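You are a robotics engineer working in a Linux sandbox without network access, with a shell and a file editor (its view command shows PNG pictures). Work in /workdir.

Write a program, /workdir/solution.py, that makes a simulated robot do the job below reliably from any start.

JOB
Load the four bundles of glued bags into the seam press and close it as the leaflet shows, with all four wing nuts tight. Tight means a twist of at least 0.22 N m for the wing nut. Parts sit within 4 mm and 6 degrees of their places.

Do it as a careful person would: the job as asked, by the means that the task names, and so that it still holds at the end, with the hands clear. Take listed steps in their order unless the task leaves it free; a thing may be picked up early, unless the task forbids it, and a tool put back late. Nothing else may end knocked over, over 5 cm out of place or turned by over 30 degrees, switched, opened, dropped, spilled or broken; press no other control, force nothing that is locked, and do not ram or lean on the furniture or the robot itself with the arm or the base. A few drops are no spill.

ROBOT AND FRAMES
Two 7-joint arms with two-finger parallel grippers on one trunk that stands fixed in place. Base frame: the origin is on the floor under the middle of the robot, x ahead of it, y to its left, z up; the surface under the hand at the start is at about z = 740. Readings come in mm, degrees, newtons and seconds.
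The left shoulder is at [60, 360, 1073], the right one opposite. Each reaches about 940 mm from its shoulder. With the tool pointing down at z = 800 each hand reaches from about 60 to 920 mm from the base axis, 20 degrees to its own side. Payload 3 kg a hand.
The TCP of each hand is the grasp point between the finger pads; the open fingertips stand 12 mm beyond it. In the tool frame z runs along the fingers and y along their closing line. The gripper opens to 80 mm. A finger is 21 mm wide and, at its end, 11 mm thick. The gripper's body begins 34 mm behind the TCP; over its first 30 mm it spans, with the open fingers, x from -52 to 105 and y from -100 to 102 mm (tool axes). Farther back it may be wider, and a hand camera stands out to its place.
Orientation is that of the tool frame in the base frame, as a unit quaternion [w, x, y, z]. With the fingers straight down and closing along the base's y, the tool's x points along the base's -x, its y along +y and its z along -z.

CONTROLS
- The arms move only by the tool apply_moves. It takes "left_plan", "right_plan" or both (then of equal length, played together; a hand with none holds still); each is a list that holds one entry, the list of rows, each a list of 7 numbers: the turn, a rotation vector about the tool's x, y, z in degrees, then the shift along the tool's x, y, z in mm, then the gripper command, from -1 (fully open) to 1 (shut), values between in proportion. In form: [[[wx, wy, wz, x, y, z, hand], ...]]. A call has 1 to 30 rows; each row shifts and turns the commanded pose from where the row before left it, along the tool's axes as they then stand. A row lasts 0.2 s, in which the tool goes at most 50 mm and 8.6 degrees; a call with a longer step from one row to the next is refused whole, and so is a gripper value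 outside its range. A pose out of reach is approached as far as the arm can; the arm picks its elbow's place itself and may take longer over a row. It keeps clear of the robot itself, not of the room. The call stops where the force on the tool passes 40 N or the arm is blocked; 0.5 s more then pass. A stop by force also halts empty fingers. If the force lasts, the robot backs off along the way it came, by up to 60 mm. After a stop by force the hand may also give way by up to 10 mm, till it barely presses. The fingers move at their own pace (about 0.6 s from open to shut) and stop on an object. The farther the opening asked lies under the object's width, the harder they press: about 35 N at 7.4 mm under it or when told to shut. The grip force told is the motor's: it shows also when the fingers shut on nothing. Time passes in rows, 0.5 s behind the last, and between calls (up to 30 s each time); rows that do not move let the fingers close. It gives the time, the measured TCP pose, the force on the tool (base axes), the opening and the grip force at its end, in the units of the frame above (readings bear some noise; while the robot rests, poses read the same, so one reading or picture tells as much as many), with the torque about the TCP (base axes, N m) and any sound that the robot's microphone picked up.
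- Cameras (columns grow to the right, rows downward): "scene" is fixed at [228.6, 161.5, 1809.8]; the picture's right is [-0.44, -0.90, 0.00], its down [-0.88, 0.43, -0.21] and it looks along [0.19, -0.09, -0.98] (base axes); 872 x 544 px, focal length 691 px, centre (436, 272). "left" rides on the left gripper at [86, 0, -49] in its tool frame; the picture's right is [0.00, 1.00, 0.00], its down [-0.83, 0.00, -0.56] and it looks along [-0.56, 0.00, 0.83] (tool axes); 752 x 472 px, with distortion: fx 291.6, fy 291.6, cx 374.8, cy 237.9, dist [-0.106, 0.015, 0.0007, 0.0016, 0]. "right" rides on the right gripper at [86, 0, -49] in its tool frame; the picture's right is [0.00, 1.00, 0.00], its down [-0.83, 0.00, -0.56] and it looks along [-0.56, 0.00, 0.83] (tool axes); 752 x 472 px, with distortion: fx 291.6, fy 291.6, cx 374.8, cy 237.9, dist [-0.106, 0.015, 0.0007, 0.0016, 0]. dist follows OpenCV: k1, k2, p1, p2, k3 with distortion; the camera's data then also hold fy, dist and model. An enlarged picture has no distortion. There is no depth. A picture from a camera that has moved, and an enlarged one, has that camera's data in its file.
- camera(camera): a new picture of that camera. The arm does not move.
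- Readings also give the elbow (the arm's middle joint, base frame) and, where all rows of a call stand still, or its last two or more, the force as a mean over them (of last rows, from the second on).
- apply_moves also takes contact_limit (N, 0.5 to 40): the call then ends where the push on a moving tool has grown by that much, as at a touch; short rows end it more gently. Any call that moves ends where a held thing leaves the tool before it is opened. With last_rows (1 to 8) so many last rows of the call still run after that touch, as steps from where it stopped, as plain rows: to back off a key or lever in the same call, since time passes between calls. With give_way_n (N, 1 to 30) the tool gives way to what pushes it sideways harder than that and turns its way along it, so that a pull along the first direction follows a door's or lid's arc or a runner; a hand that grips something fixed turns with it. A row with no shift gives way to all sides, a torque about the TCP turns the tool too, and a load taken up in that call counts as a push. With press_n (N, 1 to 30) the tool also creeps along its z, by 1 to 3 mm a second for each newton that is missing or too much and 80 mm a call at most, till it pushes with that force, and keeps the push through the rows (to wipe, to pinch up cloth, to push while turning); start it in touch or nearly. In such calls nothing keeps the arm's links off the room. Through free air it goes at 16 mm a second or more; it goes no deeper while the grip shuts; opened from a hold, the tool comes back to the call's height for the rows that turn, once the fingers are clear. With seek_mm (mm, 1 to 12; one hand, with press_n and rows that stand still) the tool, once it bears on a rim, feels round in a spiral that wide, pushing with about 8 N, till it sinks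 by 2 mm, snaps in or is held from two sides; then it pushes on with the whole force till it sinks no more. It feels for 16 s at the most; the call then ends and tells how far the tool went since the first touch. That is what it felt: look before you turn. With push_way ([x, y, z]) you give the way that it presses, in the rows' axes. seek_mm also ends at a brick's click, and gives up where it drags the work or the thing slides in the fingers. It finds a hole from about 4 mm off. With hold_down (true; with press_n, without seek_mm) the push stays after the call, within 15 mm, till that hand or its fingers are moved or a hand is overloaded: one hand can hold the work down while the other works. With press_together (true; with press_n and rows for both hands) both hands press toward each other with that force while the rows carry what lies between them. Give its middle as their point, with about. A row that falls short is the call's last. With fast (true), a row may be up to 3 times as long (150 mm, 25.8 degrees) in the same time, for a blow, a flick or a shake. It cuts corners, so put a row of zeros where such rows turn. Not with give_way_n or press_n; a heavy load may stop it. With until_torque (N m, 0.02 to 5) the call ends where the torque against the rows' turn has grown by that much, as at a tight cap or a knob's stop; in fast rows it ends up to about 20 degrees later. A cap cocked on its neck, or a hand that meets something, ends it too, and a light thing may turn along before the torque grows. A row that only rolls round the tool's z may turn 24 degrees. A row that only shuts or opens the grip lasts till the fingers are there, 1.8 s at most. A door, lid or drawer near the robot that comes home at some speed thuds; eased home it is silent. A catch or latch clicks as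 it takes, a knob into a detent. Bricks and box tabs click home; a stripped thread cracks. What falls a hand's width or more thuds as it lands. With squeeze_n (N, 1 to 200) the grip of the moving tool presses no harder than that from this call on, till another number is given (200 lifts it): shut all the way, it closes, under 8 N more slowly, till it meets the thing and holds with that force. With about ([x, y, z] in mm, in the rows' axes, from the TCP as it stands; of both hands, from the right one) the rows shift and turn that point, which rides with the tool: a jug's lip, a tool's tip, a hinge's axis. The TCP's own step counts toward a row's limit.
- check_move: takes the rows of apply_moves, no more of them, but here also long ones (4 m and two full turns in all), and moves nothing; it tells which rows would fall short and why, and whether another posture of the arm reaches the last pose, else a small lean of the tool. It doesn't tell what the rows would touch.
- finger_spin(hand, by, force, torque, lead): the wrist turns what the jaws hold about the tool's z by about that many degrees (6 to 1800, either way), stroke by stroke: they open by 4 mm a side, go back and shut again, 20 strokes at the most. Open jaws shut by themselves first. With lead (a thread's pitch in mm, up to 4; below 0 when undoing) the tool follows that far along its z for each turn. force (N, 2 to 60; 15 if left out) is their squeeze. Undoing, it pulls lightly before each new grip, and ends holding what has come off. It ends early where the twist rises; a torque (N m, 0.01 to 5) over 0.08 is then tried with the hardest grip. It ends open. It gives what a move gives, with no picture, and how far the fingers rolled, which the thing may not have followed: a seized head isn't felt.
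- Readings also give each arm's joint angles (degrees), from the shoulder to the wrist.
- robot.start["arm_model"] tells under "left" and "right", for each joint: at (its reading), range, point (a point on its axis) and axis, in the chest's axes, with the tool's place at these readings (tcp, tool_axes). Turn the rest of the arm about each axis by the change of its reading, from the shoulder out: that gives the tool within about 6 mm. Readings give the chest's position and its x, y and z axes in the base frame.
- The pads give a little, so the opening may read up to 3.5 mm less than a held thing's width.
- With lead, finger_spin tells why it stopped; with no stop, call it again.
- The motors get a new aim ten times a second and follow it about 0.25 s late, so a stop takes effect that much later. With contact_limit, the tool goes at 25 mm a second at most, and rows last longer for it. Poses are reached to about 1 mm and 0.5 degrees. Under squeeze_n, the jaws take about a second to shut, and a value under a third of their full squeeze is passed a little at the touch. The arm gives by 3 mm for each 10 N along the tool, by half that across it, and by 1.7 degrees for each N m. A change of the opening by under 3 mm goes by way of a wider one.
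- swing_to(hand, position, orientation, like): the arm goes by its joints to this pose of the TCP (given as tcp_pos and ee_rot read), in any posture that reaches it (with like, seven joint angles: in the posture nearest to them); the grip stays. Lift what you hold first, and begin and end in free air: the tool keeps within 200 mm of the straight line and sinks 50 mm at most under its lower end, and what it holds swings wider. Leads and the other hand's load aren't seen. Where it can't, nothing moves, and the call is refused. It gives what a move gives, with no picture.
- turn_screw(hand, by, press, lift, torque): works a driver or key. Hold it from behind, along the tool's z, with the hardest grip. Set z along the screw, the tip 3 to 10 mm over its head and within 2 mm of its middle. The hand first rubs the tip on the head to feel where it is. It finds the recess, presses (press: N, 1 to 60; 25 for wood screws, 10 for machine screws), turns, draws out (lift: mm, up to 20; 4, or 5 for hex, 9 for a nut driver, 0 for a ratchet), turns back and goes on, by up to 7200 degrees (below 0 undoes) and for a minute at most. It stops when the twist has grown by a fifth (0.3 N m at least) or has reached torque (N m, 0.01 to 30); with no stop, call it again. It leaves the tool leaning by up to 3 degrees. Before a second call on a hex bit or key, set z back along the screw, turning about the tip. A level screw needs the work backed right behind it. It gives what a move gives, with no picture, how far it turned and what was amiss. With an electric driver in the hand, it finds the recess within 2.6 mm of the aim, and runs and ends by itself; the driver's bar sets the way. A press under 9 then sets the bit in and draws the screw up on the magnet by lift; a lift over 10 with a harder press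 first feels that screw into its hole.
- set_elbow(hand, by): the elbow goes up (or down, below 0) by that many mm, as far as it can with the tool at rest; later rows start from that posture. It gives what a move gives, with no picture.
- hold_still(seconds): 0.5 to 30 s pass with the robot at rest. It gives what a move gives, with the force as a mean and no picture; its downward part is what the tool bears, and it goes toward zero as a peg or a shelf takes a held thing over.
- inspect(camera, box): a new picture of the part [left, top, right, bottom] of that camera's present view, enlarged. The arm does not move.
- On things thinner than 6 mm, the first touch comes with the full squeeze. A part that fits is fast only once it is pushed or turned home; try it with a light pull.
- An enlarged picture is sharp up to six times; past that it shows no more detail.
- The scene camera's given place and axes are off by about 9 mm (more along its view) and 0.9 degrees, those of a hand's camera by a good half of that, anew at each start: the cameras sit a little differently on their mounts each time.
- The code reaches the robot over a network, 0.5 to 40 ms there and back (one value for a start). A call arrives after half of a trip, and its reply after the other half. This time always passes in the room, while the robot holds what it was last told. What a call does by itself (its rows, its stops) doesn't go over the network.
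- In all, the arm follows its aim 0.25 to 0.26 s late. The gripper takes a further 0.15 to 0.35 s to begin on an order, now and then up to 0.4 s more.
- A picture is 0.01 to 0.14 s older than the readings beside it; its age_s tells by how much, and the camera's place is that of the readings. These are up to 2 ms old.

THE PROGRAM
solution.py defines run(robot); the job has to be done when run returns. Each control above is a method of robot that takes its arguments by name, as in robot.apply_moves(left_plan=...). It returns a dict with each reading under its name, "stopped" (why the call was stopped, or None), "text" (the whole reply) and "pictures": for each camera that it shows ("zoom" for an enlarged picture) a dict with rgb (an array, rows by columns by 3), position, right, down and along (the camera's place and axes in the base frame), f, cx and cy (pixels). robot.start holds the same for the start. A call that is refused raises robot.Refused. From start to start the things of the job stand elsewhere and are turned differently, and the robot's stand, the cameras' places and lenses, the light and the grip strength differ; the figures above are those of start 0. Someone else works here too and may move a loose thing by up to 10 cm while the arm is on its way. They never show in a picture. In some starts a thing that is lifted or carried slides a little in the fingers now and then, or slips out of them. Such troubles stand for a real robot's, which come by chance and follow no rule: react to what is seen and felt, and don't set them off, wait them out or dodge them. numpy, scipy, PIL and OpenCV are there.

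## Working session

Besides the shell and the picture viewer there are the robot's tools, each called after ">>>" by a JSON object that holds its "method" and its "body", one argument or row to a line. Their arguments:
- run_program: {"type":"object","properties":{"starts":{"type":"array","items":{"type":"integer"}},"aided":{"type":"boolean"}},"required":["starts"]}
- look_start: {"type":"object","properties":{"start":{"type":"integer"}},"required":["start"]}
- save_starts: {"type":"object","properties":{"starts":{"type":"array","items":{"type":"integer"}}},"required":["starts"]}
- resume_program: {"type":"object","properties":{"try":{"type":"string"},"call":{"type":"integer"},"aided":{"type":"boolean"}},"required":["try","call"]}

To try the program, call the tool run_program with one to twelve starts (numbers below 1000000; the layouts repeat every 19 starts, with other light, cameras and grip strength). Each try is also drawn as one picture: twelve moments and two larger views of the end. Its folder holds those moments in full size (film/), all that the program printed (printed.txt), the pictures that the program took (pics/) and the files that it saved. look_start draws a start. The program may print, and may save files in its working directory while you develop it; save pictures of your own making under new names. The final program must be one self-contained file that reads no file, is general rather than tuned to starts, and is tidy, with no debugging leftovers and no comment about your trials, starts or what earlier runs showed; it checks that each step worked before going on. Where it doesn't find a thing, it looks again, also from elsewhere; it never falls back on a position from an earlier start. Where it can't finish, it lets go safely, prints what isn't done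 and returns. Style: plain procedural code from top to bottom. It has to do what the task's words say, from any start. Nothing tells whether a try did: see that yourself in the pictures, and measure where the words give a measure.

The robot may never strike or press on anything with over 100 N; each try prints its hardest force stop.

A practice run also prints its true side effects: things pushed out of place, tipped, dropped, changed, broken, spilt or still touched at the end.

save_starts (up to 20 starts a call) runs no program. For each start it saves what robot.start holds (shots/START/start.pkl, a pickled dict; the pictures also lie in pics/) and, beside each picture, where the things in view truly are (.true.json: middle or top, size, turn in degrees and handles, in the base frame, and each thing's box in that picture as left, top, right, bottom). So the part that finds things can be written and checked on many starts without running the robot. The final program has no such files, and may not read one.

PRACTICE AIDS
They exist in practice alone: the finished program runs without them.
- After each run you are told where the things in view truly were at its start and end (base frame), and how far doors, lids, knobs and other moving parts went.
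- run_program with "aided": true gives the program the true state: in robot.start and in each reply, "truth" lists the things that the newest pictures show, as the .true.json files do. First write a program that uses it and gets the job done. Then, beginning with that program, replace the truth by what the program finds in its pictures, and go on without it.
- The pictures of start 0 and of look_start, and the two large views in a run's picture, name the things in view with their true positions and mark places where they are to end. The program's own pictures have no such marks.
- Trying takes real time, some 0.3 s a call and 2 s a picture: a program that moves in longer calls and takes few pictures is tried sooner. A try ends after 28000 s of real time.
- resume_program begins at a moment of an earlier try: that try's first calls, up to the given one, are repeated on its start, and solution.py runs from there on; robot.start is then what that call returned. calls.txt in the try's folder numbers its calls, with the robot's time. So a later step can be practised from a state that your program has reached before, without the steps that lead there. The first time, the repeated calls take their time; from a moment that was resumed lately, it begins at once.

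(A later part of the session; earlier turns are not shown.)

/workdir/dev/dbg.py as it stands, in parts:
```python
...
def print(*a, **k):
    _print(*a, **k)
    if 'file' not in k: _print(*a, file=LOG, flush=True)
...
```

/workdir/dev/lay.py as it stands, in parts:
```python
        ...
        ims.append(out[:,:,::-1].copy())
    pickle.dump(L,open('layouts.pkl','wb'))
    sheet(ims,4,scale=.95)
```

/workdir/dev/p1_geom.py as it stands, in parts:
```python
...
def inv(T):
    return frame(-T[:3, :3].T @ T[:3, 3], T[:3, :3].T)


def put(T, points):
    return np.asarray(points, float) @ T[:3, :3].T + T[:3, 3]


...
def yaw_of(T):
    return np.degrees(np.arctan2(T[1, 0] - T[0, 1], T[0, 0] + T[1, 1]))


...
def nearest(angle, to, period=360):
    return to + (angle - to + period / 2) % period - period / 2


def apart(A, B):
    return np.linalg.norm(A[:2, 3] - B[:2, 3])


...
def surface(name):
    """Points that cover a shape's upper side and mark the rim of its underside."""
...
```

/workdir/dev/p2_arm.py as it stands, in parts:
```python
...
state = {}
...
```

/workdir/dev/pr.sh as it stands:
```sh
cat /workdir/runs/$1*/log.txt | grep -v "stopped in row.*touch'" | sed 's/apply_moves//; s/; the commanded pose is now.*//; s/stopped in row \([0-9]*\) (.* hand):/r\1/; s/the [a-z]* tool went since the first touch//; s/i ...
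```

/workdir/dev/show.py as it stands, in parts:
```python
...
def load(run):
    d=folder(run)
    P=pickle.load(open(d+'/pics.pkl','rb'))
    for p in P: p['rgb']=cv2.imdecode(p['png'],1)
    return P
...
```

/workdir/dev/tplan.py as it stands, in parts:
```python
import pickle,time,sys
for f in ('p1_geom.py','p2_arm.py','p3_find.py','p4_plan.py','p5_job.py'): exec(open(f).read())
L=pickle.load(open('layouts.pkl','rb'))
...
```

View /workdir/pics/a.png

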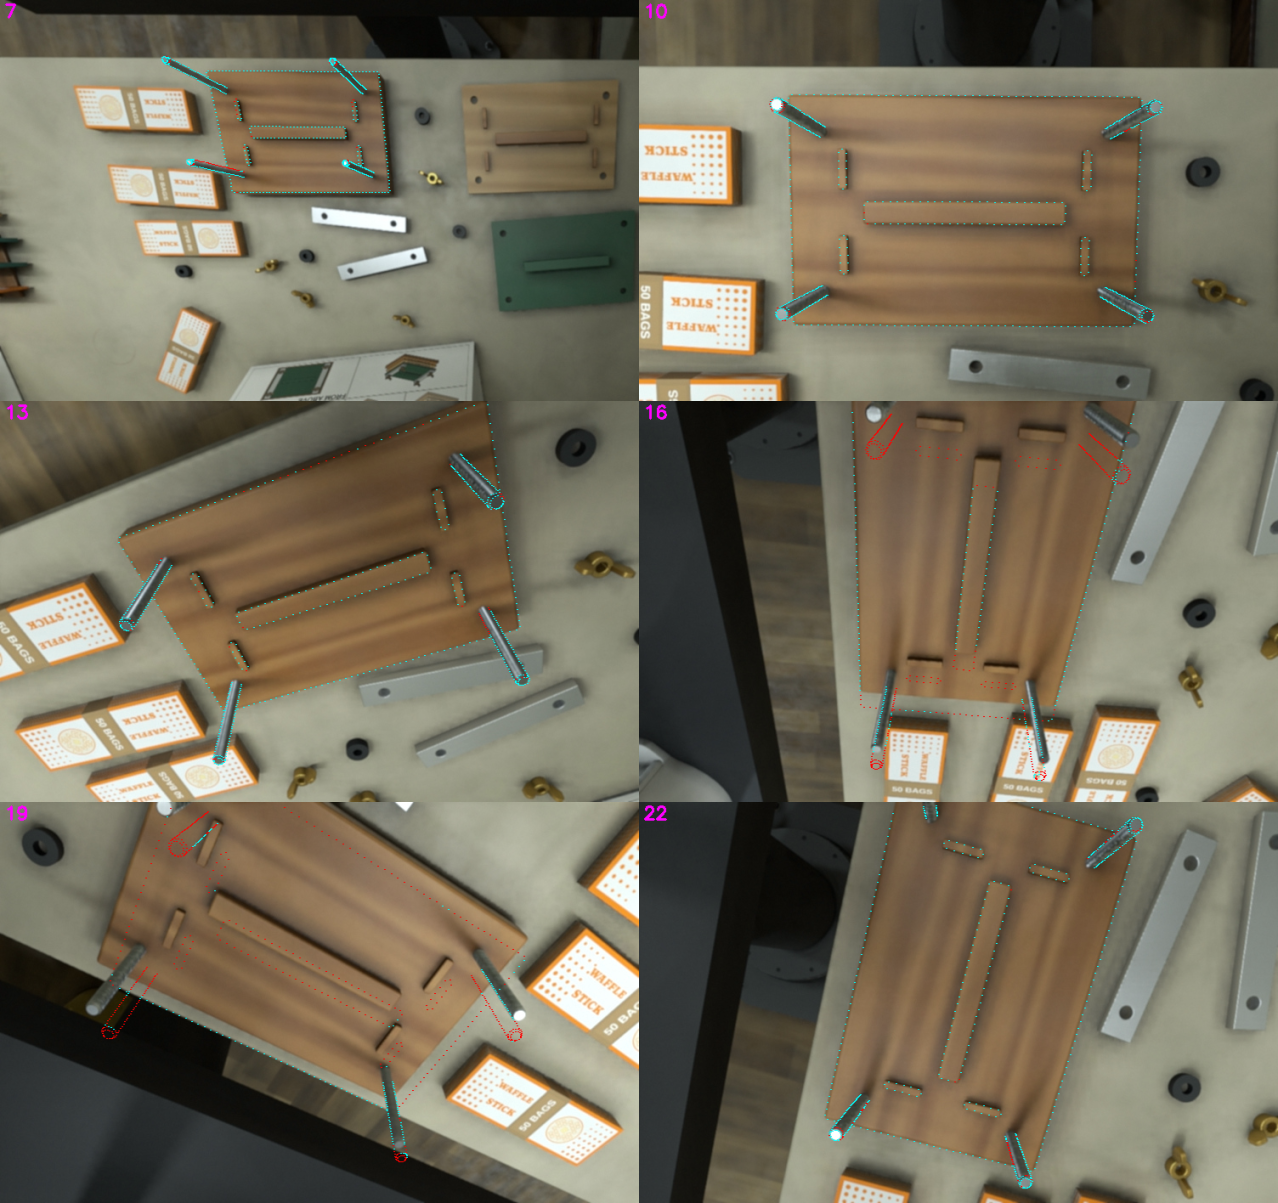

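```bash
cd /workdir/dev; sed -i 's/cat \/workdir\/runs\/$1\*/cat \/workdir\/runs\/$1*/' pr.sh; bash pr.sh 041_start47 170 | sed -n '/STEP 0/,$p' | grep -v "  fit \| spot " | head -60; bash pr.sh 041_start47 170 | grep "fit .* bed" | head
```

```text
[80 78s] STEP 0
[80 78s] FETCH bundle right [ 519.31 -316.75 742.2 ] rel [19. 0. 24.] 34.83 0.0 open 65 cost 0.65
[86 91s] fit right bundle [-0.35 -1.49 -1.39 0. 0.05 0.01] 0.99
[86 91s] gap 13.64
[88 96s] fit right bundle [ 0.18 2.23 -1.34 -0. 0.01 0.09] 0.92
[90 102s] opening 54.2 [ 0.2 0.2 1.3 -0.05 0.01 -0.03]
[94 110s] in hand [ 0.28 0.52 -0.33 -0.06 -0.03 0.17] 0.98
[94 110s] fit right bed [ 3.78 -1.44 -0.27 0.01 0.03 0.22] 0.96
[97 116s] left 10.82
The bundle does not go down to its place; looking again.
[101 131s] left 6.9
[113 148s] press left [-3.67 0.1 -0.77 -0.07 0.07 -0.29] 0.83
[120 148s] survey left {} 0
[127 154s] survey right {} 0
[127 154s] FETCH bundle right [ 518.89 -315.69 740.54] rel [19. 0. 24.] 34.78 0.0 open 65 cost 0.65
[133 166s] fit right bundle [-0.17 -0.18 -0.33 0. 0.06 0.06] 0.98
[133 166s] gap 15.24
[135 171s] fit right bundle [ 0.2 0.11 0.08 0. 0.01 -0.06] 0.94
[137 176s] opening 53.8 [ 0.3 -0.2 1.2 -0.19 -0.03 0.02]
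[141 185s] in hand [-0.24 0.66 0.51 0.08 0.38 -0.11] 0.98
[141 185s] fit right bed [-1.02 0.45 0.43 -0.01 0. 0.18] 0.91
[144 190s] left 5.35
[149 196s] fit right bed [ 0.03 -0.4 0.97 -0.01 0.01 0.06] 0.92
[149 196s] fit right bundle [-0.28 -1.32 1.72 0.14 0.2 0.24] 0.98
[149 196s] STEP 1
[149 196s] SHIFT to [ 540.36 -267. 754.5 ] 0.0 part lean 0.0
[149 196s] FETCH clamp bar right [515.8 -57.55 738.73] rel [33. 0. 14.5] 8.04 0.0 open 32.63 cost 0.88
[154 203s] press right [ 0.95 1.34 -0.99 0.06 -0.04 -0.1 ] 0.9
[154 203s] fit right clamp bar [ 0.21 2.83 0.01 -0. -0.01 -0.05] 0.72
[154 203s] fit right clamp bar [ 0.41 1.99 0.17 -0. -0.01 0.1 ] 0.81
[154 203s] gap 9.78
[156 208s] fit right clamp bar [-0.75 -0.49 1.14 0. 0.03 -0.18] 0.82
[158 213s] opening 23.4 [ 0.2 0.5 1.8 -0.15 0. 0.05]
[162 225s] left 3.3
[165 229s] FETCH bundle right [ 409.01 -284.36 741.76] rel [19. 0. 24.] 29.65 0.0 open 65 cost 0.66
[170 235s] fit right bundle [-1.84 -1.1 -1.73 0. 0.07 -0.04] 1.0
[170 235s] gap 27.45
[172 240s] fit right bundle [ 1.2 0.39 0.27 -0. 0.02 0.13] 0.93
[174 246s] opening 54.1 [ 0.1 0.1 0. 0.01 -0.02 0. ]
[178 254s] in hand [ 0.37 0.6 0.4 -0.01 0.01 -0.01] 0.97
[178 254s] fit right bed [0. 0. 0. 0. 0. 0.] 0.0
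The bundle was not put in: the press is not where it was seen; looking again.
[182 268s] left 7.8
[194 284s] press left [-0.16 -0.53 1.1 0.05 0.14 -0.19] 0.85
[203 284s] survey left {} 0
[211 291s] survey right {} 0
[211 291s] FETCH bundle right [ 406.97 -287.35 740.22] rel [19. 0. 24.] 29.82 0.0 open 65 cost 0.66
[217 303s] fit right bundle [ 0.38 0.03 -0.44 0.01 0.02 -0.08] 0.99
[217 303s] gap 26.65
[219 308s] fit right bundle [-0.45 0.82 0.73 0. -0.04 0.11] 0.97
[221 313s] opening 53.9 [-0.4 0.2 0.2 -0.03 -0.01 0.04]
[225 322s] in hand [-0.25 0.58 0.03 0.21 -0.14 0.19] 0.96
[225 322s] fit right bed [0. 0. 0. 0. 0. 0.] 0.0
The bundle was not put in: the press is not where it was seen; looking again.
[229 336s] left 5.3
[241 353s] press left [ 0.4 -0.32 -0.51 -0. 0.07 0.02] 0.84
[248 353s] survey left {} 0
[256 360s] survey right {} 0
[256 360s] FETCH bundle right [ 406.59 -284.62 740.35] rel [19. 0. 24.] 29.64 0.0 open 65 cost 0.67
[262 372s] fit right bundle [-0.1 -2.22 -0.86 0.01 0.06 -0.02] 1.0
[94 110s] fit right bed [ 3.78 -1.44 -0.27 0.01 0.03 0.22] 0.96
[141 185s] fit right bed [-1.02 0.45 0.43 -0.01 0. 0.18] 0.91
[149 196s] fit right bed [ 0.03 -0.4 0.97 -0.01 0.01 0.06] 0.92
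[178 254s] fit right bed [0. 0. 0. 0. 0. 0.] 0.0
[225 322s] fit right bed [0. 0. 0. 0. 0. 0.] 0.0
[270 391s] fit right bed [0. 0. 0. 0. 0. 0.] 0.0
[315 460s] fit right bed [0. 0. 0. 0. 0. 0.] 0.0
[360 528s] fit right bed [0. 0. 0. 0. 0. 0.] 0.0
[406 596s] fit right bed [0. 0. 0. 0. 0. 0.] 0.0
[456 663s] fit right bed [0. 0. 0. 0. 0. 0.] 0.0
```

```bash
cd /workdir/dev; python show.py 41.47 94 141 178 225 >/dev/null; python - <<'E'
import pickle,numpy as np
s=pickle.load(open('/workdir/runs/041_start47/state.pkl','rb'))
for t in s['things']: print(t['name'],t['pose'][:3,3].round(),t['pose'][2,2].round(3),t['loaded'],t['lost'])
print(s['mount'])
E
grep mount ../runs/041_start47/log.txt
```

```text
bed [383.  11. 739.] 1.0 True False
leaflet [716. -14. 742.] 0.502 False False
top board [639. 345. 740.] 1.0 False False
middle board [360. 326. 740.] 1.0 False False
clamp bar [ 540. -298.  741.] 1.0 False False
clamp bar [582.  -7. 739.] 1.0 False False
wing nut [ 574. -171.  740.] 1.0 False False
wing nut [654.   5. 742.] 1.0 False False
wing nut [ 653. -146.  741.] 1.0 False False
wing nut [601. 135. 741.] 1.0 False False
washer [502. 207. 739.] 1.0 False False
bundle [ 402. -286.  740.] 1.0 False False
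bundle [ 306. -375.  742.] 1.0 False False
bundle [346.  16. 763.] 1.0 True False
bundle [ 634. -343.  743.] 1.0 False False
washer [ 609. -216.  740.] 1.0 False False
washer [ 308. -243.  739.] 1.0 False False
washer [ 486. -198.  740.] 1.0 False False
{'left': array([[-9.29279718e-03, -8.26417832e-01, -5.63031599e-01,
         8.22460587e+01],
       [ 9.99955510e-01, -6.76688981e-03, -6.57175431e-03,
         4.06496417e+00],
       [ 1.62104216e-03, -5.63067620e-01,  8.26443947e-01,
        -4.39258427e+01],
       [ 0.00000000e+00,  0.00000000e+00,  0.00000000e+00,
         1.00000000e+00]]), 'right': array([[-1.71744002e-03, -8.31045527e-01, -5.56253318e-01,
         8.66482402e+01],
       [ 9.99998462e-01, -1.62574341e-03, -6.58639828e-04,
        -2.03907090e+00],
       [-3.56965480e-04, -5.56253593e-01,  8.31047040e-01,
        -4.32862395e+01],
       [ 0.00000000e+00,  0.00000000e+00,  0.00000000e+00,
         1.00000000e+00]])}
[22 28s] mount left [  4.06   0.25   6.31  -0.05  -0.38   0.39 382.66  11.51 739.37  82.68] 0.65
[39 53s] mount right [ -2.04  -3.75   4.36   0.42  -0.04   0.09 383.26  12.25 740.17  82.79] 0.55
```

View /workdir/pics/a.png

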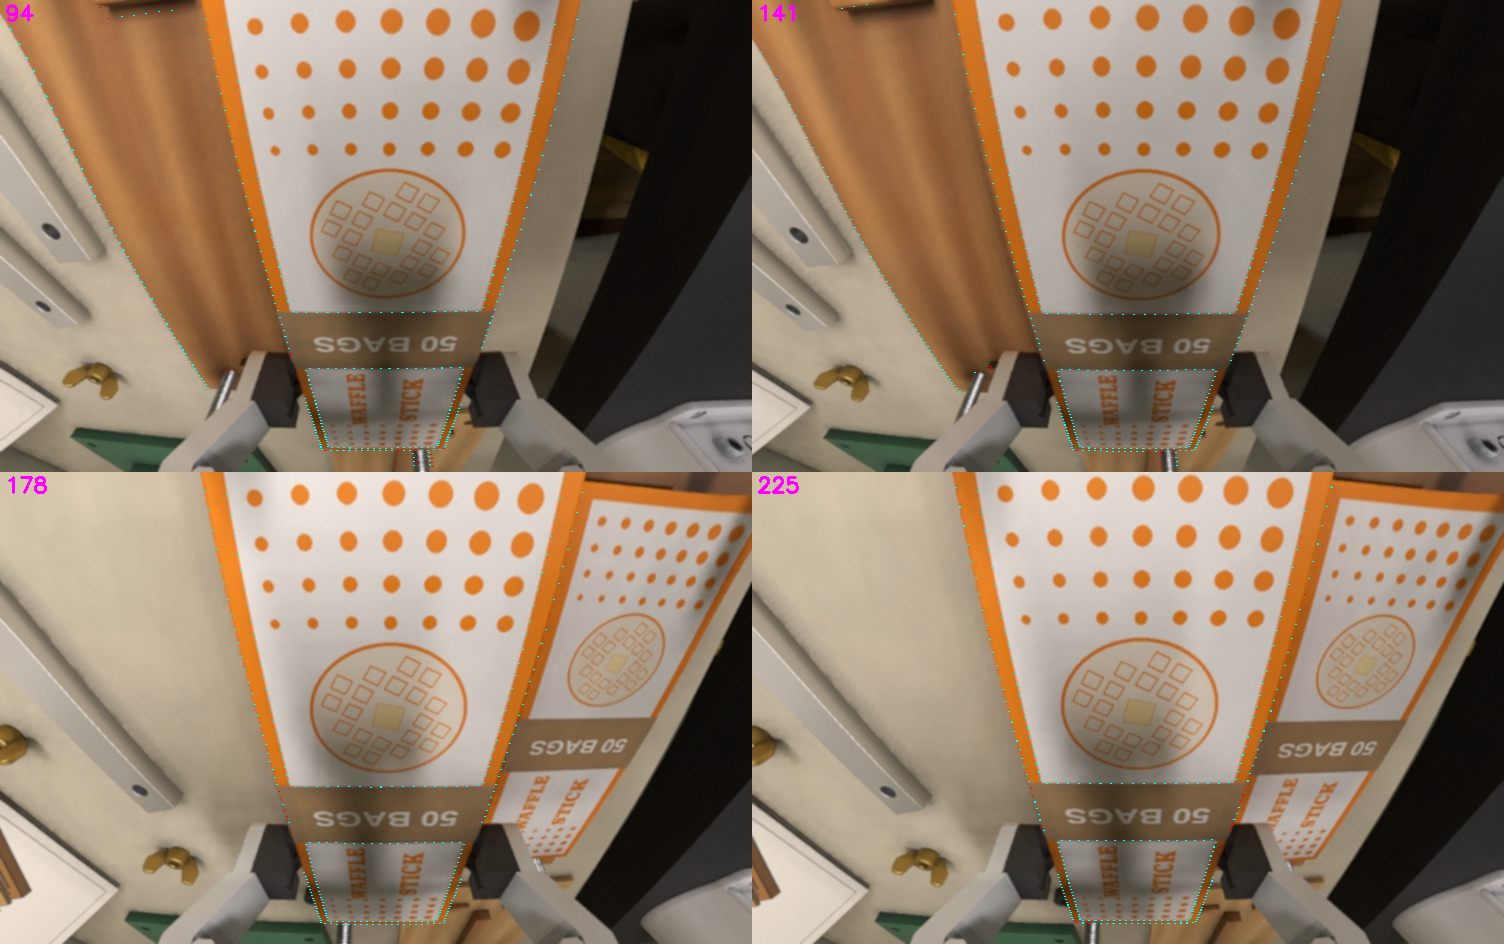

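```bash
cd /workdir/runs; for d in 034_start3[89] 041_*; do echo $d; grep -E "FETCH bundle|fit .* (bed|middle board) .*|  left " $d/log.txt $d/printed.txt 2>/dev/null | sed 's/^[^:]*://' | awk '/FETCH bundle/{n++} n>0&&n<6' | grep -E "FETCH|bed|left" | head -12 | sed 's/  */ /g' | cut -c1-110; done 2>&1 | head -130
```

```text
034_start38
[112 167s] FETCH bundle left [ 576.97 -179.87 741.85] rel [50. -0. 24.] -1.41 0.0 open 65 cost 1.21
[127 199s] fit left bed [ 1.05 -0.73 -1.41 -0.01 0.04 0.01] 0.84
[130 204s] left 4.96
[135 210s] fit left bed [ 0.28 0.97 -0.55 0.02 0. -0. ] 0.94
[149 238s] left 5.1
[152 242s] FETCH bundle left [ 328.38 -221.29 741.01] rel [50. -0. 24.] 27.24 0.0 open 65 cost 1.27
[165 269s] fit left bed [-0.45 -0.31 0.06 -0.03 -0.02 0.25] 0.85
[168 275s] left 6.58
[173 281s] fit left bed [ 0.15 -0.2 0.34 0. 0.01 -0.23] 0.95
[190 312s] fit left middle board [ 0.33 -0.04 -0.67 -0.17 -0.04 0.28] 0.9
[194 322s] left 6.27
[199 329s] FETCH bundle right [ 408.79 -184.61 740.35] rel [-8. 0. 24.] 19.09 0.0 open 60.66 cost 2.83
034_start39
[136 201s] FETCH bundle right [ 404.98 -205.85 740.87] rel [-50. 0. 24.] 29.5 0.0 open 65 cost 1.21
[149 227s] fit right bed [ 0.32 -0.54 1.57 0.04 0.05 -0.28] 0.87
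[152 233s] left 4.12
[157 238s] fit right bed [ 0.05 -0.24 -0.51 0.01 0.04 -0.27] 0.87
[157 238s] FETCH bundle left [ 314.88 -222.35 741.11] rel [50. -0. 24.] 13.46 0.0 open 65 cost 1.25
[172 269s] fit left bed [-0.27 0.01 -1.15 -0.04 -0. 0.37] 0.9
[175 275s] left 4.6
[180 281s] fit left bed [-0.41 0.11 1.13 0.01 -0.02 -0.14] 0.97
[185 288s] fit left middle board [-1.52 -0.58 0.49 -0.04 -0.06 -0.09] 0.99
[187 293s] fit left middle board [-0.43 0.85 0.09 0. -0.05 0.13] 0.97
[199 317s] left 4.6
[204 323s] fit left middle board [-0.57 1.95 -0.81 0.15 -0.01 -0.14] 0.99
041_start46
[102 138s] FETCH bundle right [ 527.92 -288.87 740.21] rel [19. 0. 24.] 39.08 0.0 open 65 cost 0.64
[117 169s] fit right bed [ 2.21 -0.29 0.73 -0.01 0.05 -0.32] 0.98
[120 175s] left 6.96
[125 181s] fit right bed [-3.52 0.29 -0.26 0. 0. -0.14] 0.92
[150 214s] fit left bed [ 1.49 -0.58 -0.44 0.01 0. 0.01] 0.94
[150 214s] FETCH bundle left [433.48 -12.66 765.57] rel [-19. 0. 24.] 3.33 0.0 open 65 cost 0.6
[187 269s] FETCH bundle left [439.19 -23.19 768.5 ] rel [-19. 0. 24.] 4.91 0.0 open 63.99 cost 0.77
[201 297s] fit left bed [-0.4 0.99 -0.02 -0. 0. 0.1 ] 0.85
[204 303s] left 3.73
[209 309s] fit left bed [-0.3 -1.47 -0.09 0.02 0. -0.18] 0.95
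[209 309s] FETCH bundle left [ 414.5 -241.71 739.45] rel [-19. 0. 24.] 11.95 0.0 open 65 cost 0.64
[224 338s] fit left bed [ 3.86 -1.34 0.25 0.01 -0.01 -0.2 ] 0.87
041_start47
[80 78s] FETCH bundle right [ 519.31 -316.75 742.2 ] rel [19. 0. 24.] 34.83 0.0 open 65 cost 0.65
[94 110s] fit right bed [ 3.78 -1.44 -0.27 0.01 0.03 0.22] 0.96
[97 116s] left 10.82
[101 131s] left 6.9
[127 154s] FETCH bundle right [ 518.89 -315.69 740.54] rel [19. 0. 24.] 34.78 0.0 open 65 cost 0.65
[141 185s] fit right bed [-1.02 0.45 0.43 -0.01 0. 0.18] 0.91
[144 190s] left 5.35
[149 196s] fit right bed [ 0.03 -0.4 0.97 -0.01 0.01 0.06] 0.92
[162 225s] left 3.3
[165 229s] FETCH bundle right [ 409.01 -284.36 741.76] rel [19. 0. 24.] 29.65 0.0 open 65 cost 0.66
[178 254s] fit right bed [0. 0. 0. 0. 0. 0.] 0.0
[182 268s] left 7.8
041_start48
[176 267s] FETCH bundle left [ 323. -263.76 742.1 ] rel [-19. 0. 24.] 20.09 0.0 open 65 cost 0.61
[191 297s] fit left bed [ 0.01 0.18 0.01 -0. -0.01 -0.11] 0.89
[194 302s] left 4.2
[199 308s] fit left bed [ 0.89 -0.09 -0.09 -0.03 -0.01 -0.06] 0.96
[199 308s] FETCH bundle right [ 500.27 -282.22 742.62] rel [19. 0. 24.] 33.78 0.0 open 65 cost 0.63
[214 338s] fit right bed [-1.08 1.42 1.59 0.03 0.02 0.05] 0.81
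[217 343s] left 5.78
[222 349s] fit right bed [ 0.37 -1.6 -0.16 -0.01 0.04 0.03] 0.97
[239 376s] fit left middle board [ 1.71 -0.82 -1.1 -0.23 0.19 0.02] 0.92
[243 387s] left 6.06
[248 393s] FETCH bundle right [ 423.55 -326.65 741.09] rel [-8. 0. 24.] 43.56 0.0 open 65 cost 0.06
[266 427s] left 5.36
041_start49
[125 113s] FETCH bundle right [ 460.88 -265.65 741.52] rel [19. 0. 24.] 27.35 0.0 open 65 cost 0.62
[139 146s] fit right bed [-0.78 0.12 1.49 -0.03 -0.03 0.01] 0.92
[142 152s] left 3.85
[147 158s] fit right bed [-2.26 0.27 -1.43 0. 0.03 -0.2 ] 0.89
[160 187s] left 7.1
[163 191s] FETCH bundle right [ 634.32 -232.12 741.2 ] rel [19. 0. 24.] 32.45 0.0 open 65 cost 0.62
[176 218s] fit right bed [-0.15 -1.97 -0. 0.01 -0. -0.14] 0.76
[179 223s] left 5.0
[184 230s] fit right bed [-0.48 2.34 -0.4 -0.01 0.01 0.1 ] 0.89
[191 240s] fit left middle board [-1.21 -0.15 2.41 0.09 -0.1 -0.03] 0.97
[193 245s] fit left middle board [-1.08 -0.51 -1.06 -0.04 -0.02 -0.12] 0.81
[205 270s] left 3.78
041_start50
[247 321s] FETCH bundle left [ 352.4 -197.82 741.13] rel [-19. 0. 24.] 18.99 0.0 open 65 cost 0.61
[262 351s] fit left bed [-0.88 -0.19 0.24 -0.01 -0.02 -0.06] 0.97
[265 357s] left 5.02
[270 363s] fit left bed [ 0.3 1.07 -0.03 -0.01 -0.01 0.15] 0.96
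[285 394s] left 5.2
[293 407s] fit left middle board [-0.9 0.27 0.14 -0. -0.04 0.13] 0.95
[302 426s] left 4.5
[305 430s] FETCH bundle right [ 466.44 -220. 741.08] rel [19. 0. 24.] 22.78 0.0 open 65 cost 0.61
[320 458s] fit right bed [ 0.78 -0.09 -0.03 -0. 0. -0.02] 0.88
[323 464s] left 5.73
[328 470s] fit right bed [-1.11 -1.9 0. -0.03 0.01 -0.25] 0.9
[335 481s] fit left middle board [-1.57 0.24 -1.08 -0.06 0. -0.11] 0.97
041_start51
041_start52
[274 443s] FETCH bundle left [ 312.92 -238.27 737.63] rel [-19. 0. 24.] 21.84 0.0 open 65 cost 0.6
[289 473s] fit left bed [-0.08 0.3 -0.31 0.01 -0.01 -0.02] 0.87
[292 478s] left 3.51
[297 484s] fit left bed [ 1.16 -0.66 -1.32 -0.01 -0.01 0.05] 0.92
[297 484s] FETCH bundle left [ 396.68 -253.77 739.18] rel [-19. 0. 24.] 20.22 0.0 open 65 cost 0.63
[310 510s] fit left bed [ 0.21 -0.79 0.25 0.01 -0. 0.17] 0.65
[313 516s] left 5.73
[318 522s] fit left bed [-0.23 1.64 0.82 -0. -0.01 -0.13] 0.95
[335 550s] fit left middle board [ 0.29 2.54 -0.59 -0.17 0.05 -0.08] 0.95
[339 561s] left 5.46
[344 567s] FETCH bundle right [ 493.65 -359.35 738.42] rel [-8. 0. 24.] 26.78 0.0 open 65 cost 0.16
[362 600s] left 5.9
041_start53
[195 297s] FETCH bundle right [ 636.23 -309.59 738.93] rel [19. 0. 24.] -15.27 0.0 open 65 cost 1.04
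[208 323s] fit right bed [-0.71 1.32 -0.86 0.02 0.01 0.29] 0.9
[211 329s] left 5.13
[216 335s] fit right bed [ 0.44 -0.56 -0.46 -0.01 0.02 -0.14] 0.95
[216 335s] FETCH bundle right [ 484.8 -267.66 739.52] rel [19. 0. 24.] 29.5 0.0 open 62.23 cost 1.76
[229 363s] fit right bed [-0.42 0.89 0.15 0. 0.01 -0.11] 0.88
[232 368s] left 5.55
[237 374s] fit right bed [-0.16 -0.6 0.02 -0.03 0.01 0.07] 0.92
[254 401s] fit left middle board [-1.36 1.62 -0.38 -0.2 0.07 0.11] 0.97
[258 412s] left 4.76
[263 418s] FETCH bundle left [ 336.17 -233.5 739.16] rel [ 8. -0. 24.] 22.19 0.0 open 61.8 cost 1.57
[278 448s] fit left middle board [-3.37 1.88 0.77 -0. -0.02 -0.14] 0.92
041_start54
[137 184s] FETCH bundle right [ 658.12 -380.78 739.6 ] rel [19. 0. 24.] -6.63 0.0 open 65 cost 1.02
[150 212s] fit right bed [ 0.07 -0.1 0.93 -0.02 0.01 0.18] 0.97
[153 218s] left 3.97
[158 224s] fit right bed [-1.38 -0.84 -1.4 -0.01 0.03 -0.01] 0.94
[158 224s] FETCH bundle right [ 511.83 -360.09 740.1 ] rel [19. 0. 24.] 44.17 0.0 open 63.41 cost 1.03
[171 251s] fit right bed [ 0.06 -0.23 -0. 0. 0. -0.01] 1.0
[174 257s] left 4.6
[179 263s] fit right bed [-0.32 -0.69 -0.68 -0.03 0. -0.06] 0.92
[196 292s] fit left middle board [ 0.03 0.74 -0.08 -0.18 -0.05 0.16] 0.95
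[200 302s] left 4.91
[205 308s] FETCH bundle right [ 437.83 -316.17 739.14] rel [-8. 0. 24.] 38.1 0.0 open 65 cost 0.02
```

```bash
cd /workdir/dev; for s in 46 54; do echo == $s; bash pr.sh 041_start$s 150 | grep -E "STEP|FETCH|SHIFT|gap|blocked|looking|opening" | sed -n '1,200p' | cut -c1-130 | awk '/STEP 0/{p=1} p' | head -70; done
```

```text
== 46
[76 80s] STEP 0
[76 80s] SHIFT to [622.67 42.18 760.23] 24.0 part lean nan
[76 80s] FETCH clamp bar right [514.03 -11.28 738.36] rel [60. 0. 20.23] 2.7 24.0 open 27.18 cost 14.31
[82 94s] gap 0.56
[82 94s] SHIFT to [540. 120. 759.73] 24.0 part lean nan
[82 94s] FETCH washer left [277.21 98.44 739.24] rel [ 0. 0. 19.73] -46.27 24.0 open 29.7 cost 5.52
[90 107s] gap 8.14
[94 117s] opening 19.3 [ 0. -0.5 0. 0.03 0.03 0.01]
[102 138s] FETCH bundle right [ 527.92 -288.87 740.21] rel [19. 0. 24.] 39.08 0.0 open 65 cost 0.64
[109 151s] gap 24.37
[113 161s] opening 54.2 [-0.1 0.1 -0.3 0.04 0.01 0.01]
The bundle does not lie at its place; looking again.
[150 214s] FETCH bundle left [433.48 -12.66 765.57] rel [-19. 0. 24.] 3.33 0.0 open 65 cost 0.6
[155 220s] gap 11.05
[159 230s] opening 54.0 [ 1. 0. 0.3 0.04 -0.03 -0.04]
The bundle slipped out of the fingers; looking again.
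[187 269s] FETCH bundle left [439.19 -23.19 768.5 ] rel [-19. 0. 24.] 4.91 0.0 open 63.99 cost 0.77
[193 281s] gap 9.56
[197 291s] opening 54.1 [ 0.1 -0.9 0.4 -0.02 0.01 0.04]
[209 309s] STEP 1
[209 309s] FETCH bundle left [ 414.5 -241.71 739.45] rel [-19. 0. 24.] 11.95 0.0 open 65 cost 0.64
[216 320s] gap 17.42
[220 330s] opening 53.8 [ 0.4 -0.4 0.3 -0.01 0.01 0.03]
The bundle does not lie at its place; looking again.
[254 377s] FETCH bundle left [360.96 -14.47 766.8 ] rel [-19. 0. 24.] 9.05 0.0 open 61.4 cost 2.55
[259 382s] gap 6.01
[263 393s] opening 53.9 [ 0.3 -0.6 -0.7 0.08 -0.02 -0.06]
[275 410s] STEP 2
[275 410s] SHIFT to [ 396.37 -261.18 763.38] 36.0 part lean 0.0
[275 410s] FETCH clamp bar left [278.6 -67.13 738.17] rel [-60. 0. 23.38] 19.35 36.0 open 29.93 cost 13.01
[282 423s] gap 5.58
[286 433s] opening 22.9 [0.5 0.3 0.1 0. 0.02 0. ]
[294 452s] FETCH middle board right [359.81 278.22 738.43] rel [ 0. 0. 19.5] -14.52 0.0 open 26 cost 0.03
[301 465s] gap 31.31
[305 475s] opening 15.5 [ 0.4 -1.9 3.9 -0.19 -0.2 -0.08]
The middle board was not put in: the press is not where it was seen; looking again.
[338 519s] FETCH middle board right [360.14 278.07 739.64] rel [ 0. 0. 19.5] -14.62 0.0 open 26 cost 0.08
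[344 532s] gap 30.48
[348 542s] opening 15.3 [-0.6 -0.1 0.2 0.11 -0.07 0.02]
[363 567s] STEP 3
[363 567s] FETCH bundle left [ 314.39 -248.7 739.98] rel [ 8. -0. 24.] 14.46 0.0 open 65 cost 0.19
[370 578s] gap 17.8
[374 589s] opening 54.2 [ 0.2 0.6 0.9 0.04 -0.02 0.04]
[386 608s] STEP 4
[386 608s] FETCH bundle right [ 680.69 -361.1 739.07] rel [-8. 0. 24.] 35.82 0.0 open 65 cost 0.22
[393 619s] gap 45.58
[397 629s] opening 54.1 [-0.4 -0.4 0.7 0.02 0. 0. ]
[409 650s] STEP 5
[409 650s] FETCH top board left [548.44 287.99 739.21] rel [ 0. 0. 26.5] -38.12 0.0 open 26 cost 0.15
[416 660s] gap 27.27
[420 669s] opening 16.1 [-0.9 0.5 -0.6 0.3 0.06 0.07]
[435 692s] STEP 6
[435 692s] FETCH clamp bar left [ 436.67 -223.34 739.56] rel [-60. 0. 14.5] -29.98 0.0 open 34 cost 3.05
[442 702s] gap 10.37
[446 712s] opening 23.4 [ 1. 0.6 -0.1 0.03 -0.02 -0.02]
[460 735s] STEP 7
== 54
[86 80s] STEP 0
[86 80s] SHIFT to [520. -80. 754.] 0.0 part lean 0.0
[86 80s] FETCH washer right [505.09 -87.8 740.03] rel [ 0. 0. 14.] -49.69 0.0 open 31.64 cost 0.06
[93 94s] gap 8.58
[97 104s] opening 19.5 [0.4 0.2 0.1 0.02 0. 0.02]
[104 117s] SHIFT to [ 420. -180. 754.] 0.0 part lean 0.0
[104 117s] FETCH washer right [ 427.64 -149.86 739.36] rel [ 0. 0. 14.] 7.24 0.0 open 29.09 cost 1.27
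[110 126s] gap 6.57
[114 136s] opening 20.8 [ 0.3 0.6 -0.4 -0.01 -0.01 0.02]
[121 150s] SHIFT to [583.86 57.76 754.5 ] 0.0 part lean 0.0
[121 150s] FETCH clamp bar right [564.6 39.6 739.06] rel [24. 0. 14.5] 2.32 0.0 open 34 cost 0.0
[126 158s] gap 18.94
[130 169s] opening 23.2 [-0.5 -0.6 0.8 -0.16 0.03 -0.02]
[137 184s] FETCH bundle right [ 658.12 -380.78 739.6 ] rel [19. 0. 24.] -6.63 0.0 open 65 cost 1.02
[142 192s] gap 37.87
[146 202s] opening 54.5 [ 0.7 0. -0.7 0. 0. 0.03]
[158 224s] STEP 1
[158 224s] FETCH bundle right [ 511.83 -360.09 740.1 ] rel [19. 0. 24.] 44.17 0.0 open 63.41 cost 1.03
[163 232s] gap 8.28
[167 242s] opening 54.3 [ 0.3 -0.2 -0.2 -0.14 -0.05 -0.04]
[179 263s] STEP 2
[179 263s] FETCH middle board right [368.98 316.55 738.95] rel [ 0. 0. 19.5] -19.13 0.0 open 26 cost 0.98
[186 274s] gap 31.16
[190 284s] opening 15.3 [ 0.3 -0.2 -0.3 0.04 0. 0.02]
[205 308s] STEP 3
[205 308s] FETCH bundle right [ 437.83 -316.17 739.14] rel [-8. 0. 24.] 38.1 0.0 open 65 cost 0.02
[212 317s] gap 25.19
[216 328s] opening 53.9 [ 0.5 -0.2 0.1 -0.13 0. 0.04]
[228 348s] STEP 4
[228 348s] FETCH bundle left [ 329.83 -307.3 739.41] rel [ 8. -0. 24.] 25.86 0.0 open 65 cost 0.04
[235 359s] gap 45.0
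[239 370s] opening 54.2 [ 0.1 -0.4 0.1 -0.01 -0.02 0.02]
[251 389s] STEP 5
[251 389s] FETCH top board left [569.31 311.46 740.3 ] rel [ 0. 0. 26.5] -33.53 0.0 open 26 cost 0.07
[258 398s] gap 48.74
[262 408s] opening 15.7 [-0.1 -0.2 0.2 0.11 -0.13 0.08]
[277 432s] STEP 6
[277 432s] FETCH clamp bar right [601.03 38.89 740. ] rel [24. 0. 14.5] 48.5 0.0 open 34 cost 0.64
[284 444s] gap 14.21
[288 454s] opening 23.3 [ 0. 0. -0.6 -0.06 0.02 0.01]
[302 477s] STEP 7
```

```bash
cd /workdir/dev; for f in x[1-9].py x10.py; do echo "== $f"; head -c 700 $f | head -14; done | cut -c1-150 | head -150; cat gaps.py | head -20
```

```text
== x1.py

def main():
    park('right')
    nut = [t for t in state['things'] if t['name'] == 'wing nut' and abs(t['pose'][0, 3] - 531) < 3][0]
    c = put(nut['pose'], [0, 0, 11])
    rise('left')
    for yaw, tilt, below, dist in ((27, -20, 0, 260), (27, 30, 0, 200), (-63, -20, 0, 260), (-18, -5, 0, 200), (-153, -20, 0, 260)):
        G = aimed_at(c, dist, yaw, tilt, below)
        log(G[:3, 3])
        swing('left', up(G, 60))
        go('left', G)
        look('left', c, 50)
        go('left', up(G, 60))
== x2.py

def wrist(hand): return tool_yaw(hand, tool(hand)) - easy_yaw(hand, tool(hand)[:3, 3])
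def roll(hand, a, step=23, dz=0, **o):
    n = int(np.ceil(abs(a) / step))
    return play(hand, [[0, 0, a / n, 0, 0, dz / n]] * n + [np.zeros(6)] * 2, **o)['stopped']
def lay_nut(way, place):
    hand = way['hand']
    G = over(way, place, STUD_TOP)
    way['spin'] = way['spin'] @ flat((0, 0, 0), easy_yaw(hand, G[:3, 3]) + 130 - tool_yaw(hand, G))
    aim_at_stud(way, place)
    glide(hand, over(way, place, STUD_TOP + 4), pace=.15)
    z0 = tool(hand)[2, 3] - 4
    t = glide(hand, up(tool(hand), -12), pace=.03, limit=3)
    log('touch', t, tool(hand)[2, 3] - z0, ft(hand), reading(hand, 'joint angles'))
== x3.py

def main():
    get_ready()
    checkpoint(0)
== x4.py

def lay_nut(way, place):
    hand = way['hand']
    aim_at_stud(way, place)
    glide(hand, over(way, place, STUD_TOP + 4), pace=.15)
    z0 = tool(hand)[2, 3] - 4
    state['way'], state['z0'] = way, z0
    checkpoint(98)
    t = glide(hand, up(tool(hand), -12), pace=.03, limit=3)
    log('touch', t, tool(hand)[2, 3] - z0, ft(hand), reading(hand, 'joint angles'))
    measure_hold(way)
    checkpoint(99)
    def show(tag):
        T = tool(hand)
== x5.py

def main():
    way, z0 = state['way'], state['z0']
    hand = way['hand']
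    def rel(): return tool_yaw(hand, tool(hand)) - easy_yaw(hand, tool(hand)[:3, 3])
    def show(tag):
        T = tool(hand)
        log(tag, T[:2, 3], T[2, 3] - z0, rel(), lean_of(T), ft(hand), reading(hand, 'opening'))
    def roll(a, **o):
        n = int(np.ceil(abs(a) / 23))
        return play(hand, [[0, 0, a / n, 0, 0, 0]] * n + [np.zeros(6)] * 2, **o)
    play(hand, [np.zeros(6)] * 5, press_n=4)
    show('pressed')
    roll(rel() + 90, press_n=4)
== x6.py

def main():
    hand = 'right'
    park('left')
    tip = min((put(bed()['pose'], [STUD_X * a, STUD_Y * b, STUD_TOP]) for a, b in CORNERS), key=lambda p: p[1] - .1 * p[0])
    log('tip', tip)
    def at(x, y, z): return tool_at(tip, 0) @ frame((-x, -y, -z))
    swing(hand, at(0, 0, 100))
    open_to(hand, 30)
    go(hand, at(0, 0, 30))
    foot = flat(tip - [0, 0, STUD_TOP], 0)
    pose, q = fit(look(hand, tip, 90), stud(0, 0, 24), foot, [2, 2, 1, .03, .03, .01])
    tip = put(pose, [0, 0, STUD_TOP]); log('tip', tip, q)
    last = 14
== x7.py

def lay_nut(way, place):
    hand = way['hand']
    way['spin'] = way['spin'] @ flat((0, 0, 0), 135 - wrist(hand, over(way, place, STUD_TOP)))
    for offset in ([0, 0], [0, 0], [1, 0], [0, 1], [-1.5, 0], [0, -1.5], [2, 1], [-1, 2.5], [-2.5, -1]):
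        aim_at_stud(way, place)
        R = tool(hand)[:3, :3]
        top = tool(hand)[2, 3] - 4
        if any(offset): glide(hand, shifted(tool(hand), np.r_[R[:2, :2] @ offset, 0]), pace=.15)
        touched = glide(hand, up(tool(hand), -12), pace=.03, limit=3)
        log('offset', offset, touched, tool(hand)[2, 3] - top)
        r = play(hand, [np.zeros(6)] * 5, press_n=8, seek_mm=4)
        log('seek', tool(hand)[2, 3] - top, ft(hand))
     == x8.py

def way_to_turn(nut):
    p = nut['pose'][:3, 3]
    hand = min(SIDE, key=lambda hand: abs(radius(hand, p) - 520))
    rel = min((flat((0, 0, 0), spin) @ tool_at((0, 0, 9 + TIP), 0) for spin in (90, 270)), key=lambda rel: abs(wrist(hand, nut['pose'] @ rel) - 30))
    return dict(part=nut, hand=hand, rel=rel, width=42, opening=52, cost=0)

def put_in(way, place, lay):
    hand, part = way['hand'], way['part']
    if not fetch(way): return False
    lay(way, place)
    if part['name'] != 'wing nut':
        if not check_seat(hand, part, place @ way['spin']):
            raise Setback('does not lie at its place')
== x9.py

def probe(hand, XS, YS):
    B = truth('press bed')[0]; B[2, 3] = TABLE
    park(OTHER[hand])
    studs = put(B, [(STUD_X * a, STUD_Y * b, STUD_TOP) for a, b in CORNERS])
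    s = studs[np.argmax(studs[:, 0] - studs[:, 1])]
    R = tool_at((0, 0, 0), -90 if XS[0] > 0 else 90)[:3, :3]
    sy = 1 if (R @ [0, 1, 0])[0] < 0 else -1
    swing(hand, frame(s + [60, -60, 200], R))
    open_to(hand, 10)
    for y in YS:
        row = []
        for x in XS:
            T = frame(s - R @ [x, sy * y, -22], R)
== x10.py

def probe(hand, XS, YS):
    B = truth('press bed')[0]; B[2, 3] = TABLE
    park(OTHER[hand])
    studs = put(B, [(STUD_X * a, STUD_Y * b, STUD_TOP) for a, b in CORNERS])
    s = studs[np.argmax(studs[:, 0] - studs[:, 1])]
    R = tool_at((0, 0, 0), -90)[:3, :3]
    swing(hand, frame(s + [60, -60, 200], R))
    open_to(hand, 10)
    for y in YS:
        row = []
        for x in XS:
            T = frame(s - R @ [x, y, -22], R)
            go(hand, up(tool(hand), max(0, T[2, 3] - tool(hand)[2, 3])), T)
import json,numpy as np
from p1_geom import *
def things(i):
    T={}
    for c in ['scene','left','right']:
        for t in json.load(open(f'/workdir/shots/{i}/pics/000_{c}.true.json'))['things']: T[(t['name'],tuple(t['centre']))]=t
    return list(T.values())
def pts(t):
    a,b=np.array(t['size'][:2])/2
    if 'washer' in t['name']: P=ring_points(np.zeros(3),11,1)[0]
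    else: P=outline([box(0,0,0,2*a,2*b,0)],np.array([0,0,1e3]),.5)[0]
    return put(flat(t['centre'][:2]+[0],t['yaw']),P)
from scipy.spatial.distance import cdist
import collections
G=collections.defaultdict(list)
for i in range(19):
    T=things(i)
    for a in range(len(T)):
        for b in range(a):
            G[tuple(sorted([T[a]['name'],T[b]['name']]))].append(cdist(pts(T[a]),pts(T[b])).min())
```

```bash
cd /workdir/dev; cat x6.py; cat > gaps2.py <<'E'
import pickle
for f in ('p1_geom.py',): exec(open(f).read())
L=pickle.load(open('layouts.pkl','rb'))
for i in range(19):
    B=[T for n,T in L[i] if n=='bed'][0]
    out=[]
    seen=[]
    for n,T in L[i]:
        if n!='clamp bar' or any(apart(T,S)<5 for S in seen): continue
        seen.append(T)
        P=put(inv(B)@T,surface(n)); 
        d=np.linalg.norm(np.maximum(np.abs(P[:,:2])-[123.6,81.6],0),axis=1)
        R=inv(B)@T
        out.append(f"gap {d.min():.1f} at {R[:2,3].round()} yaw {nearest(yaw_of(R),0,180):.0f}")
    print(i,out)
E
python gaps2.py; bash pr.sh 041_start46 150 | sed -n '/STEP 0/,/SHIFT to .540/p'; bash pr.sh 041_start46 150 | sed -n '/STEP 7/,$p' | head -20
```

```text
def main():
    hand = 'right'
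    park('left')
    tip = min((put(bed()['pose'], [STUD_X * a, STUD_Y * b, STUD_TOP]) for a, b in CORNERS), key=lambda p: p[1] - .1 * p[0])
    log('tip', tip)
    def at(x, y, z): return tool_at(tip, 0) @ frame((-x, -y, -z))
    swing(hand, at(0, 0, 100))
    open_to(hand, 30)
    go(hand, at(0, 0, 30))
    foot = flat(tip - [0, 0, STUD_TOP], 0)
    pose, q = fit(look(hand, tip, 90), stud(0, 0, 24), foot, [2, 2, 1, .03, .03, .01])
    tip = put(pose, [0, 0, STUD_TOP]); log('tip', tip, q)
    last = 14
    for x, y in [(0, y) for y in (20, 31, 34, 37, 40, 43, 46, 50, 55, 60, 70, 85, 100, 108)] + [(x, 65) for x in (-20, -35, -45)] + [(-16, 40), (-16, 25)] + [(x, 0) for x in (-20, -35, -48, -58, -66, 20, 35, 50, 65, 80, 95, 110)]:
        z = 17 if abs(x) < 18 and y < 36 else 12 if abs(x) < 18 else -10
        glide(hand, at(x, y, z), pace=.3)
        t = glide(hand, at(x, y, -62), pace=.06, limit=3)
        p = put(inv(tool(hand)), tip)
        log('probe', x, y, t, p)
        glide(hand, up(tool(hand), 17 - p[2]), pace=.4)
0 ['gap 18.3 at [-14. 113.] yaw -1', 'gap 65.7 at [ 87. 185.] yaw 20']
1 ['gap 28.1 at [ -41. -124.] yaw 2', 'gap 82.0 at [-166. -203.] yaw 22']
2 ['gap 26.5 at [ 15. 124.] yaw 3', 'gap 126.4 at [ 31. 233.] yaw -10']
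3 ['gap 19.4 at [-60. 122.] yaw -7', 'gap 80.8 at [ -4. 182.] yaw 6']
4 ['gap 41.5 at [-95. 139.] yaw -3', 'gap 91.4 at [  0. 185.] yaw 0']
5 ['gap 42.6 at [-55. 166.] yaw 24', 'gap 43.7 at [138. 198.] yaw -78']
6 ['gap 17.3 at [ 48. 123.] yaw -9', 'gap 64.1 at [ 81. 167.] yaw -11']
7 ['gap 33.2 at [ -16. -139.] yaw -9', 'gap 99.1 at [  35. -195.] yaw 2']
8 ['gap 19.7 at [  5. 116.] yaw -2', 'gap 22.1 at [  54. -121.] yaw -4']
9 ['gap 36.7 at [ -52. -139.] yaw 7', 'gap 83.5 at [   6. -199.] yaw 17']
10 ['gap 34.9 at [ -9. 130.] yaw 1', 'gap 83.4 at [ 26. 177.] yaw 0']
11 ['gap 28.5 at [  2. 130.] yaw -6', 'gap 88.2 at [ 26. 201.] yaw -15']
12 ['gap 17.0 at [-51. 121.] yaw 8', 'gap 80.6 at [-91. 176.] yaw 3']
13 ['gap 19.5 at [-65. 121.] yaw -6', 'gap 89.8 at [-94. 192.] yaw 12']
14 ['gap 23.2 at [ 23. 131.] yaw 11', 'gap 93.8 at [ 12. 216.] yaw -23']
15 ['gap 49.8 at [100. 153.] yaw 7', 'gap 108.6 at [ 23. 214.] yaw 9']
16 ['gap 21.2 at [-62. 116.] yaw 1', 'gap 93.2 at [-29. 188.] yaw -1']
17 ['gap 70.1 at [ 40. 165.] yaw 1', 'gap 17.1 at [ 23. 112.] yaw 1']
18 ['gap 28.2 at [ -12. -147.] yaw -20', 'gap 79.3 at [ -50. -197.] yaw -19']
[76 80s] STEP 0
[76 80s] SHIFT to [622.67 42.18 760.23] 24.0 part lean nan
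[76 80s] FETCH clamp bar right [514.03 -11.28 738.36] rel [60. 0. 20.23] 2.7 24.0 open 27.18 cost 14.31
[82 94s] press right [-2.66 1.16 0.69 -0.08 -0. -0.27] 0.86
[82 94s] fit right clamp bar [ 3.32 1.44 0.15 -0. -0. -0.09] 0.87
[82 94s] gap 0.56
[82 94s] SHIFT to [540. 120. 759.73] 24.0 part lean nan
[460 735s] STEP 7
[465 742s] press left [-0.92 0.42 -0.97 -0.06 0.2 -0.14] 0.94
[468 742s] spot wing nut [0.96] [ 612.07 -214.4 738.59] 0.12
[468 742s] survey left {} 0
[473 748s] survey right {} 0
[477 752s] press left [ 0.15 -0.01 -0.15 -0.05 0.18 0. ] 0.93
[480 752s] spot wing nut [0.95] [ 612.18 -214.62 738.46] 0.17
[480 752s] survey left {} 0
[485 755s] survey right {} 0
[489 758s] press left [ 0.05 -0.01 -0.02 -0.04 0.17 0.01] 0.94
[492 758s] spot wing nut [0.94] [ 612.21 -214.73 738.33] 0.2
[492 758s] survey left {} 0
[497 762s] survey right {} 0
[501 766s] press left [-0. -0. -0.02 -0.03 0.17 0. ] 0.94
[504 766s] spot wing nut [0.96] [ 612.23 -214.84 738.23] 0.17
[504 766s] survey left {} 0
[509 769s] survey right {} 0
[513 773s] press left [-0.01 0.02 0.01 -0.03 0.17 -0. ] 0.93
[516 773s] spot wing nut [0.95] [ 612.23 -214.9 738.16] 0.16
[516 773s] survey left {} 0
```

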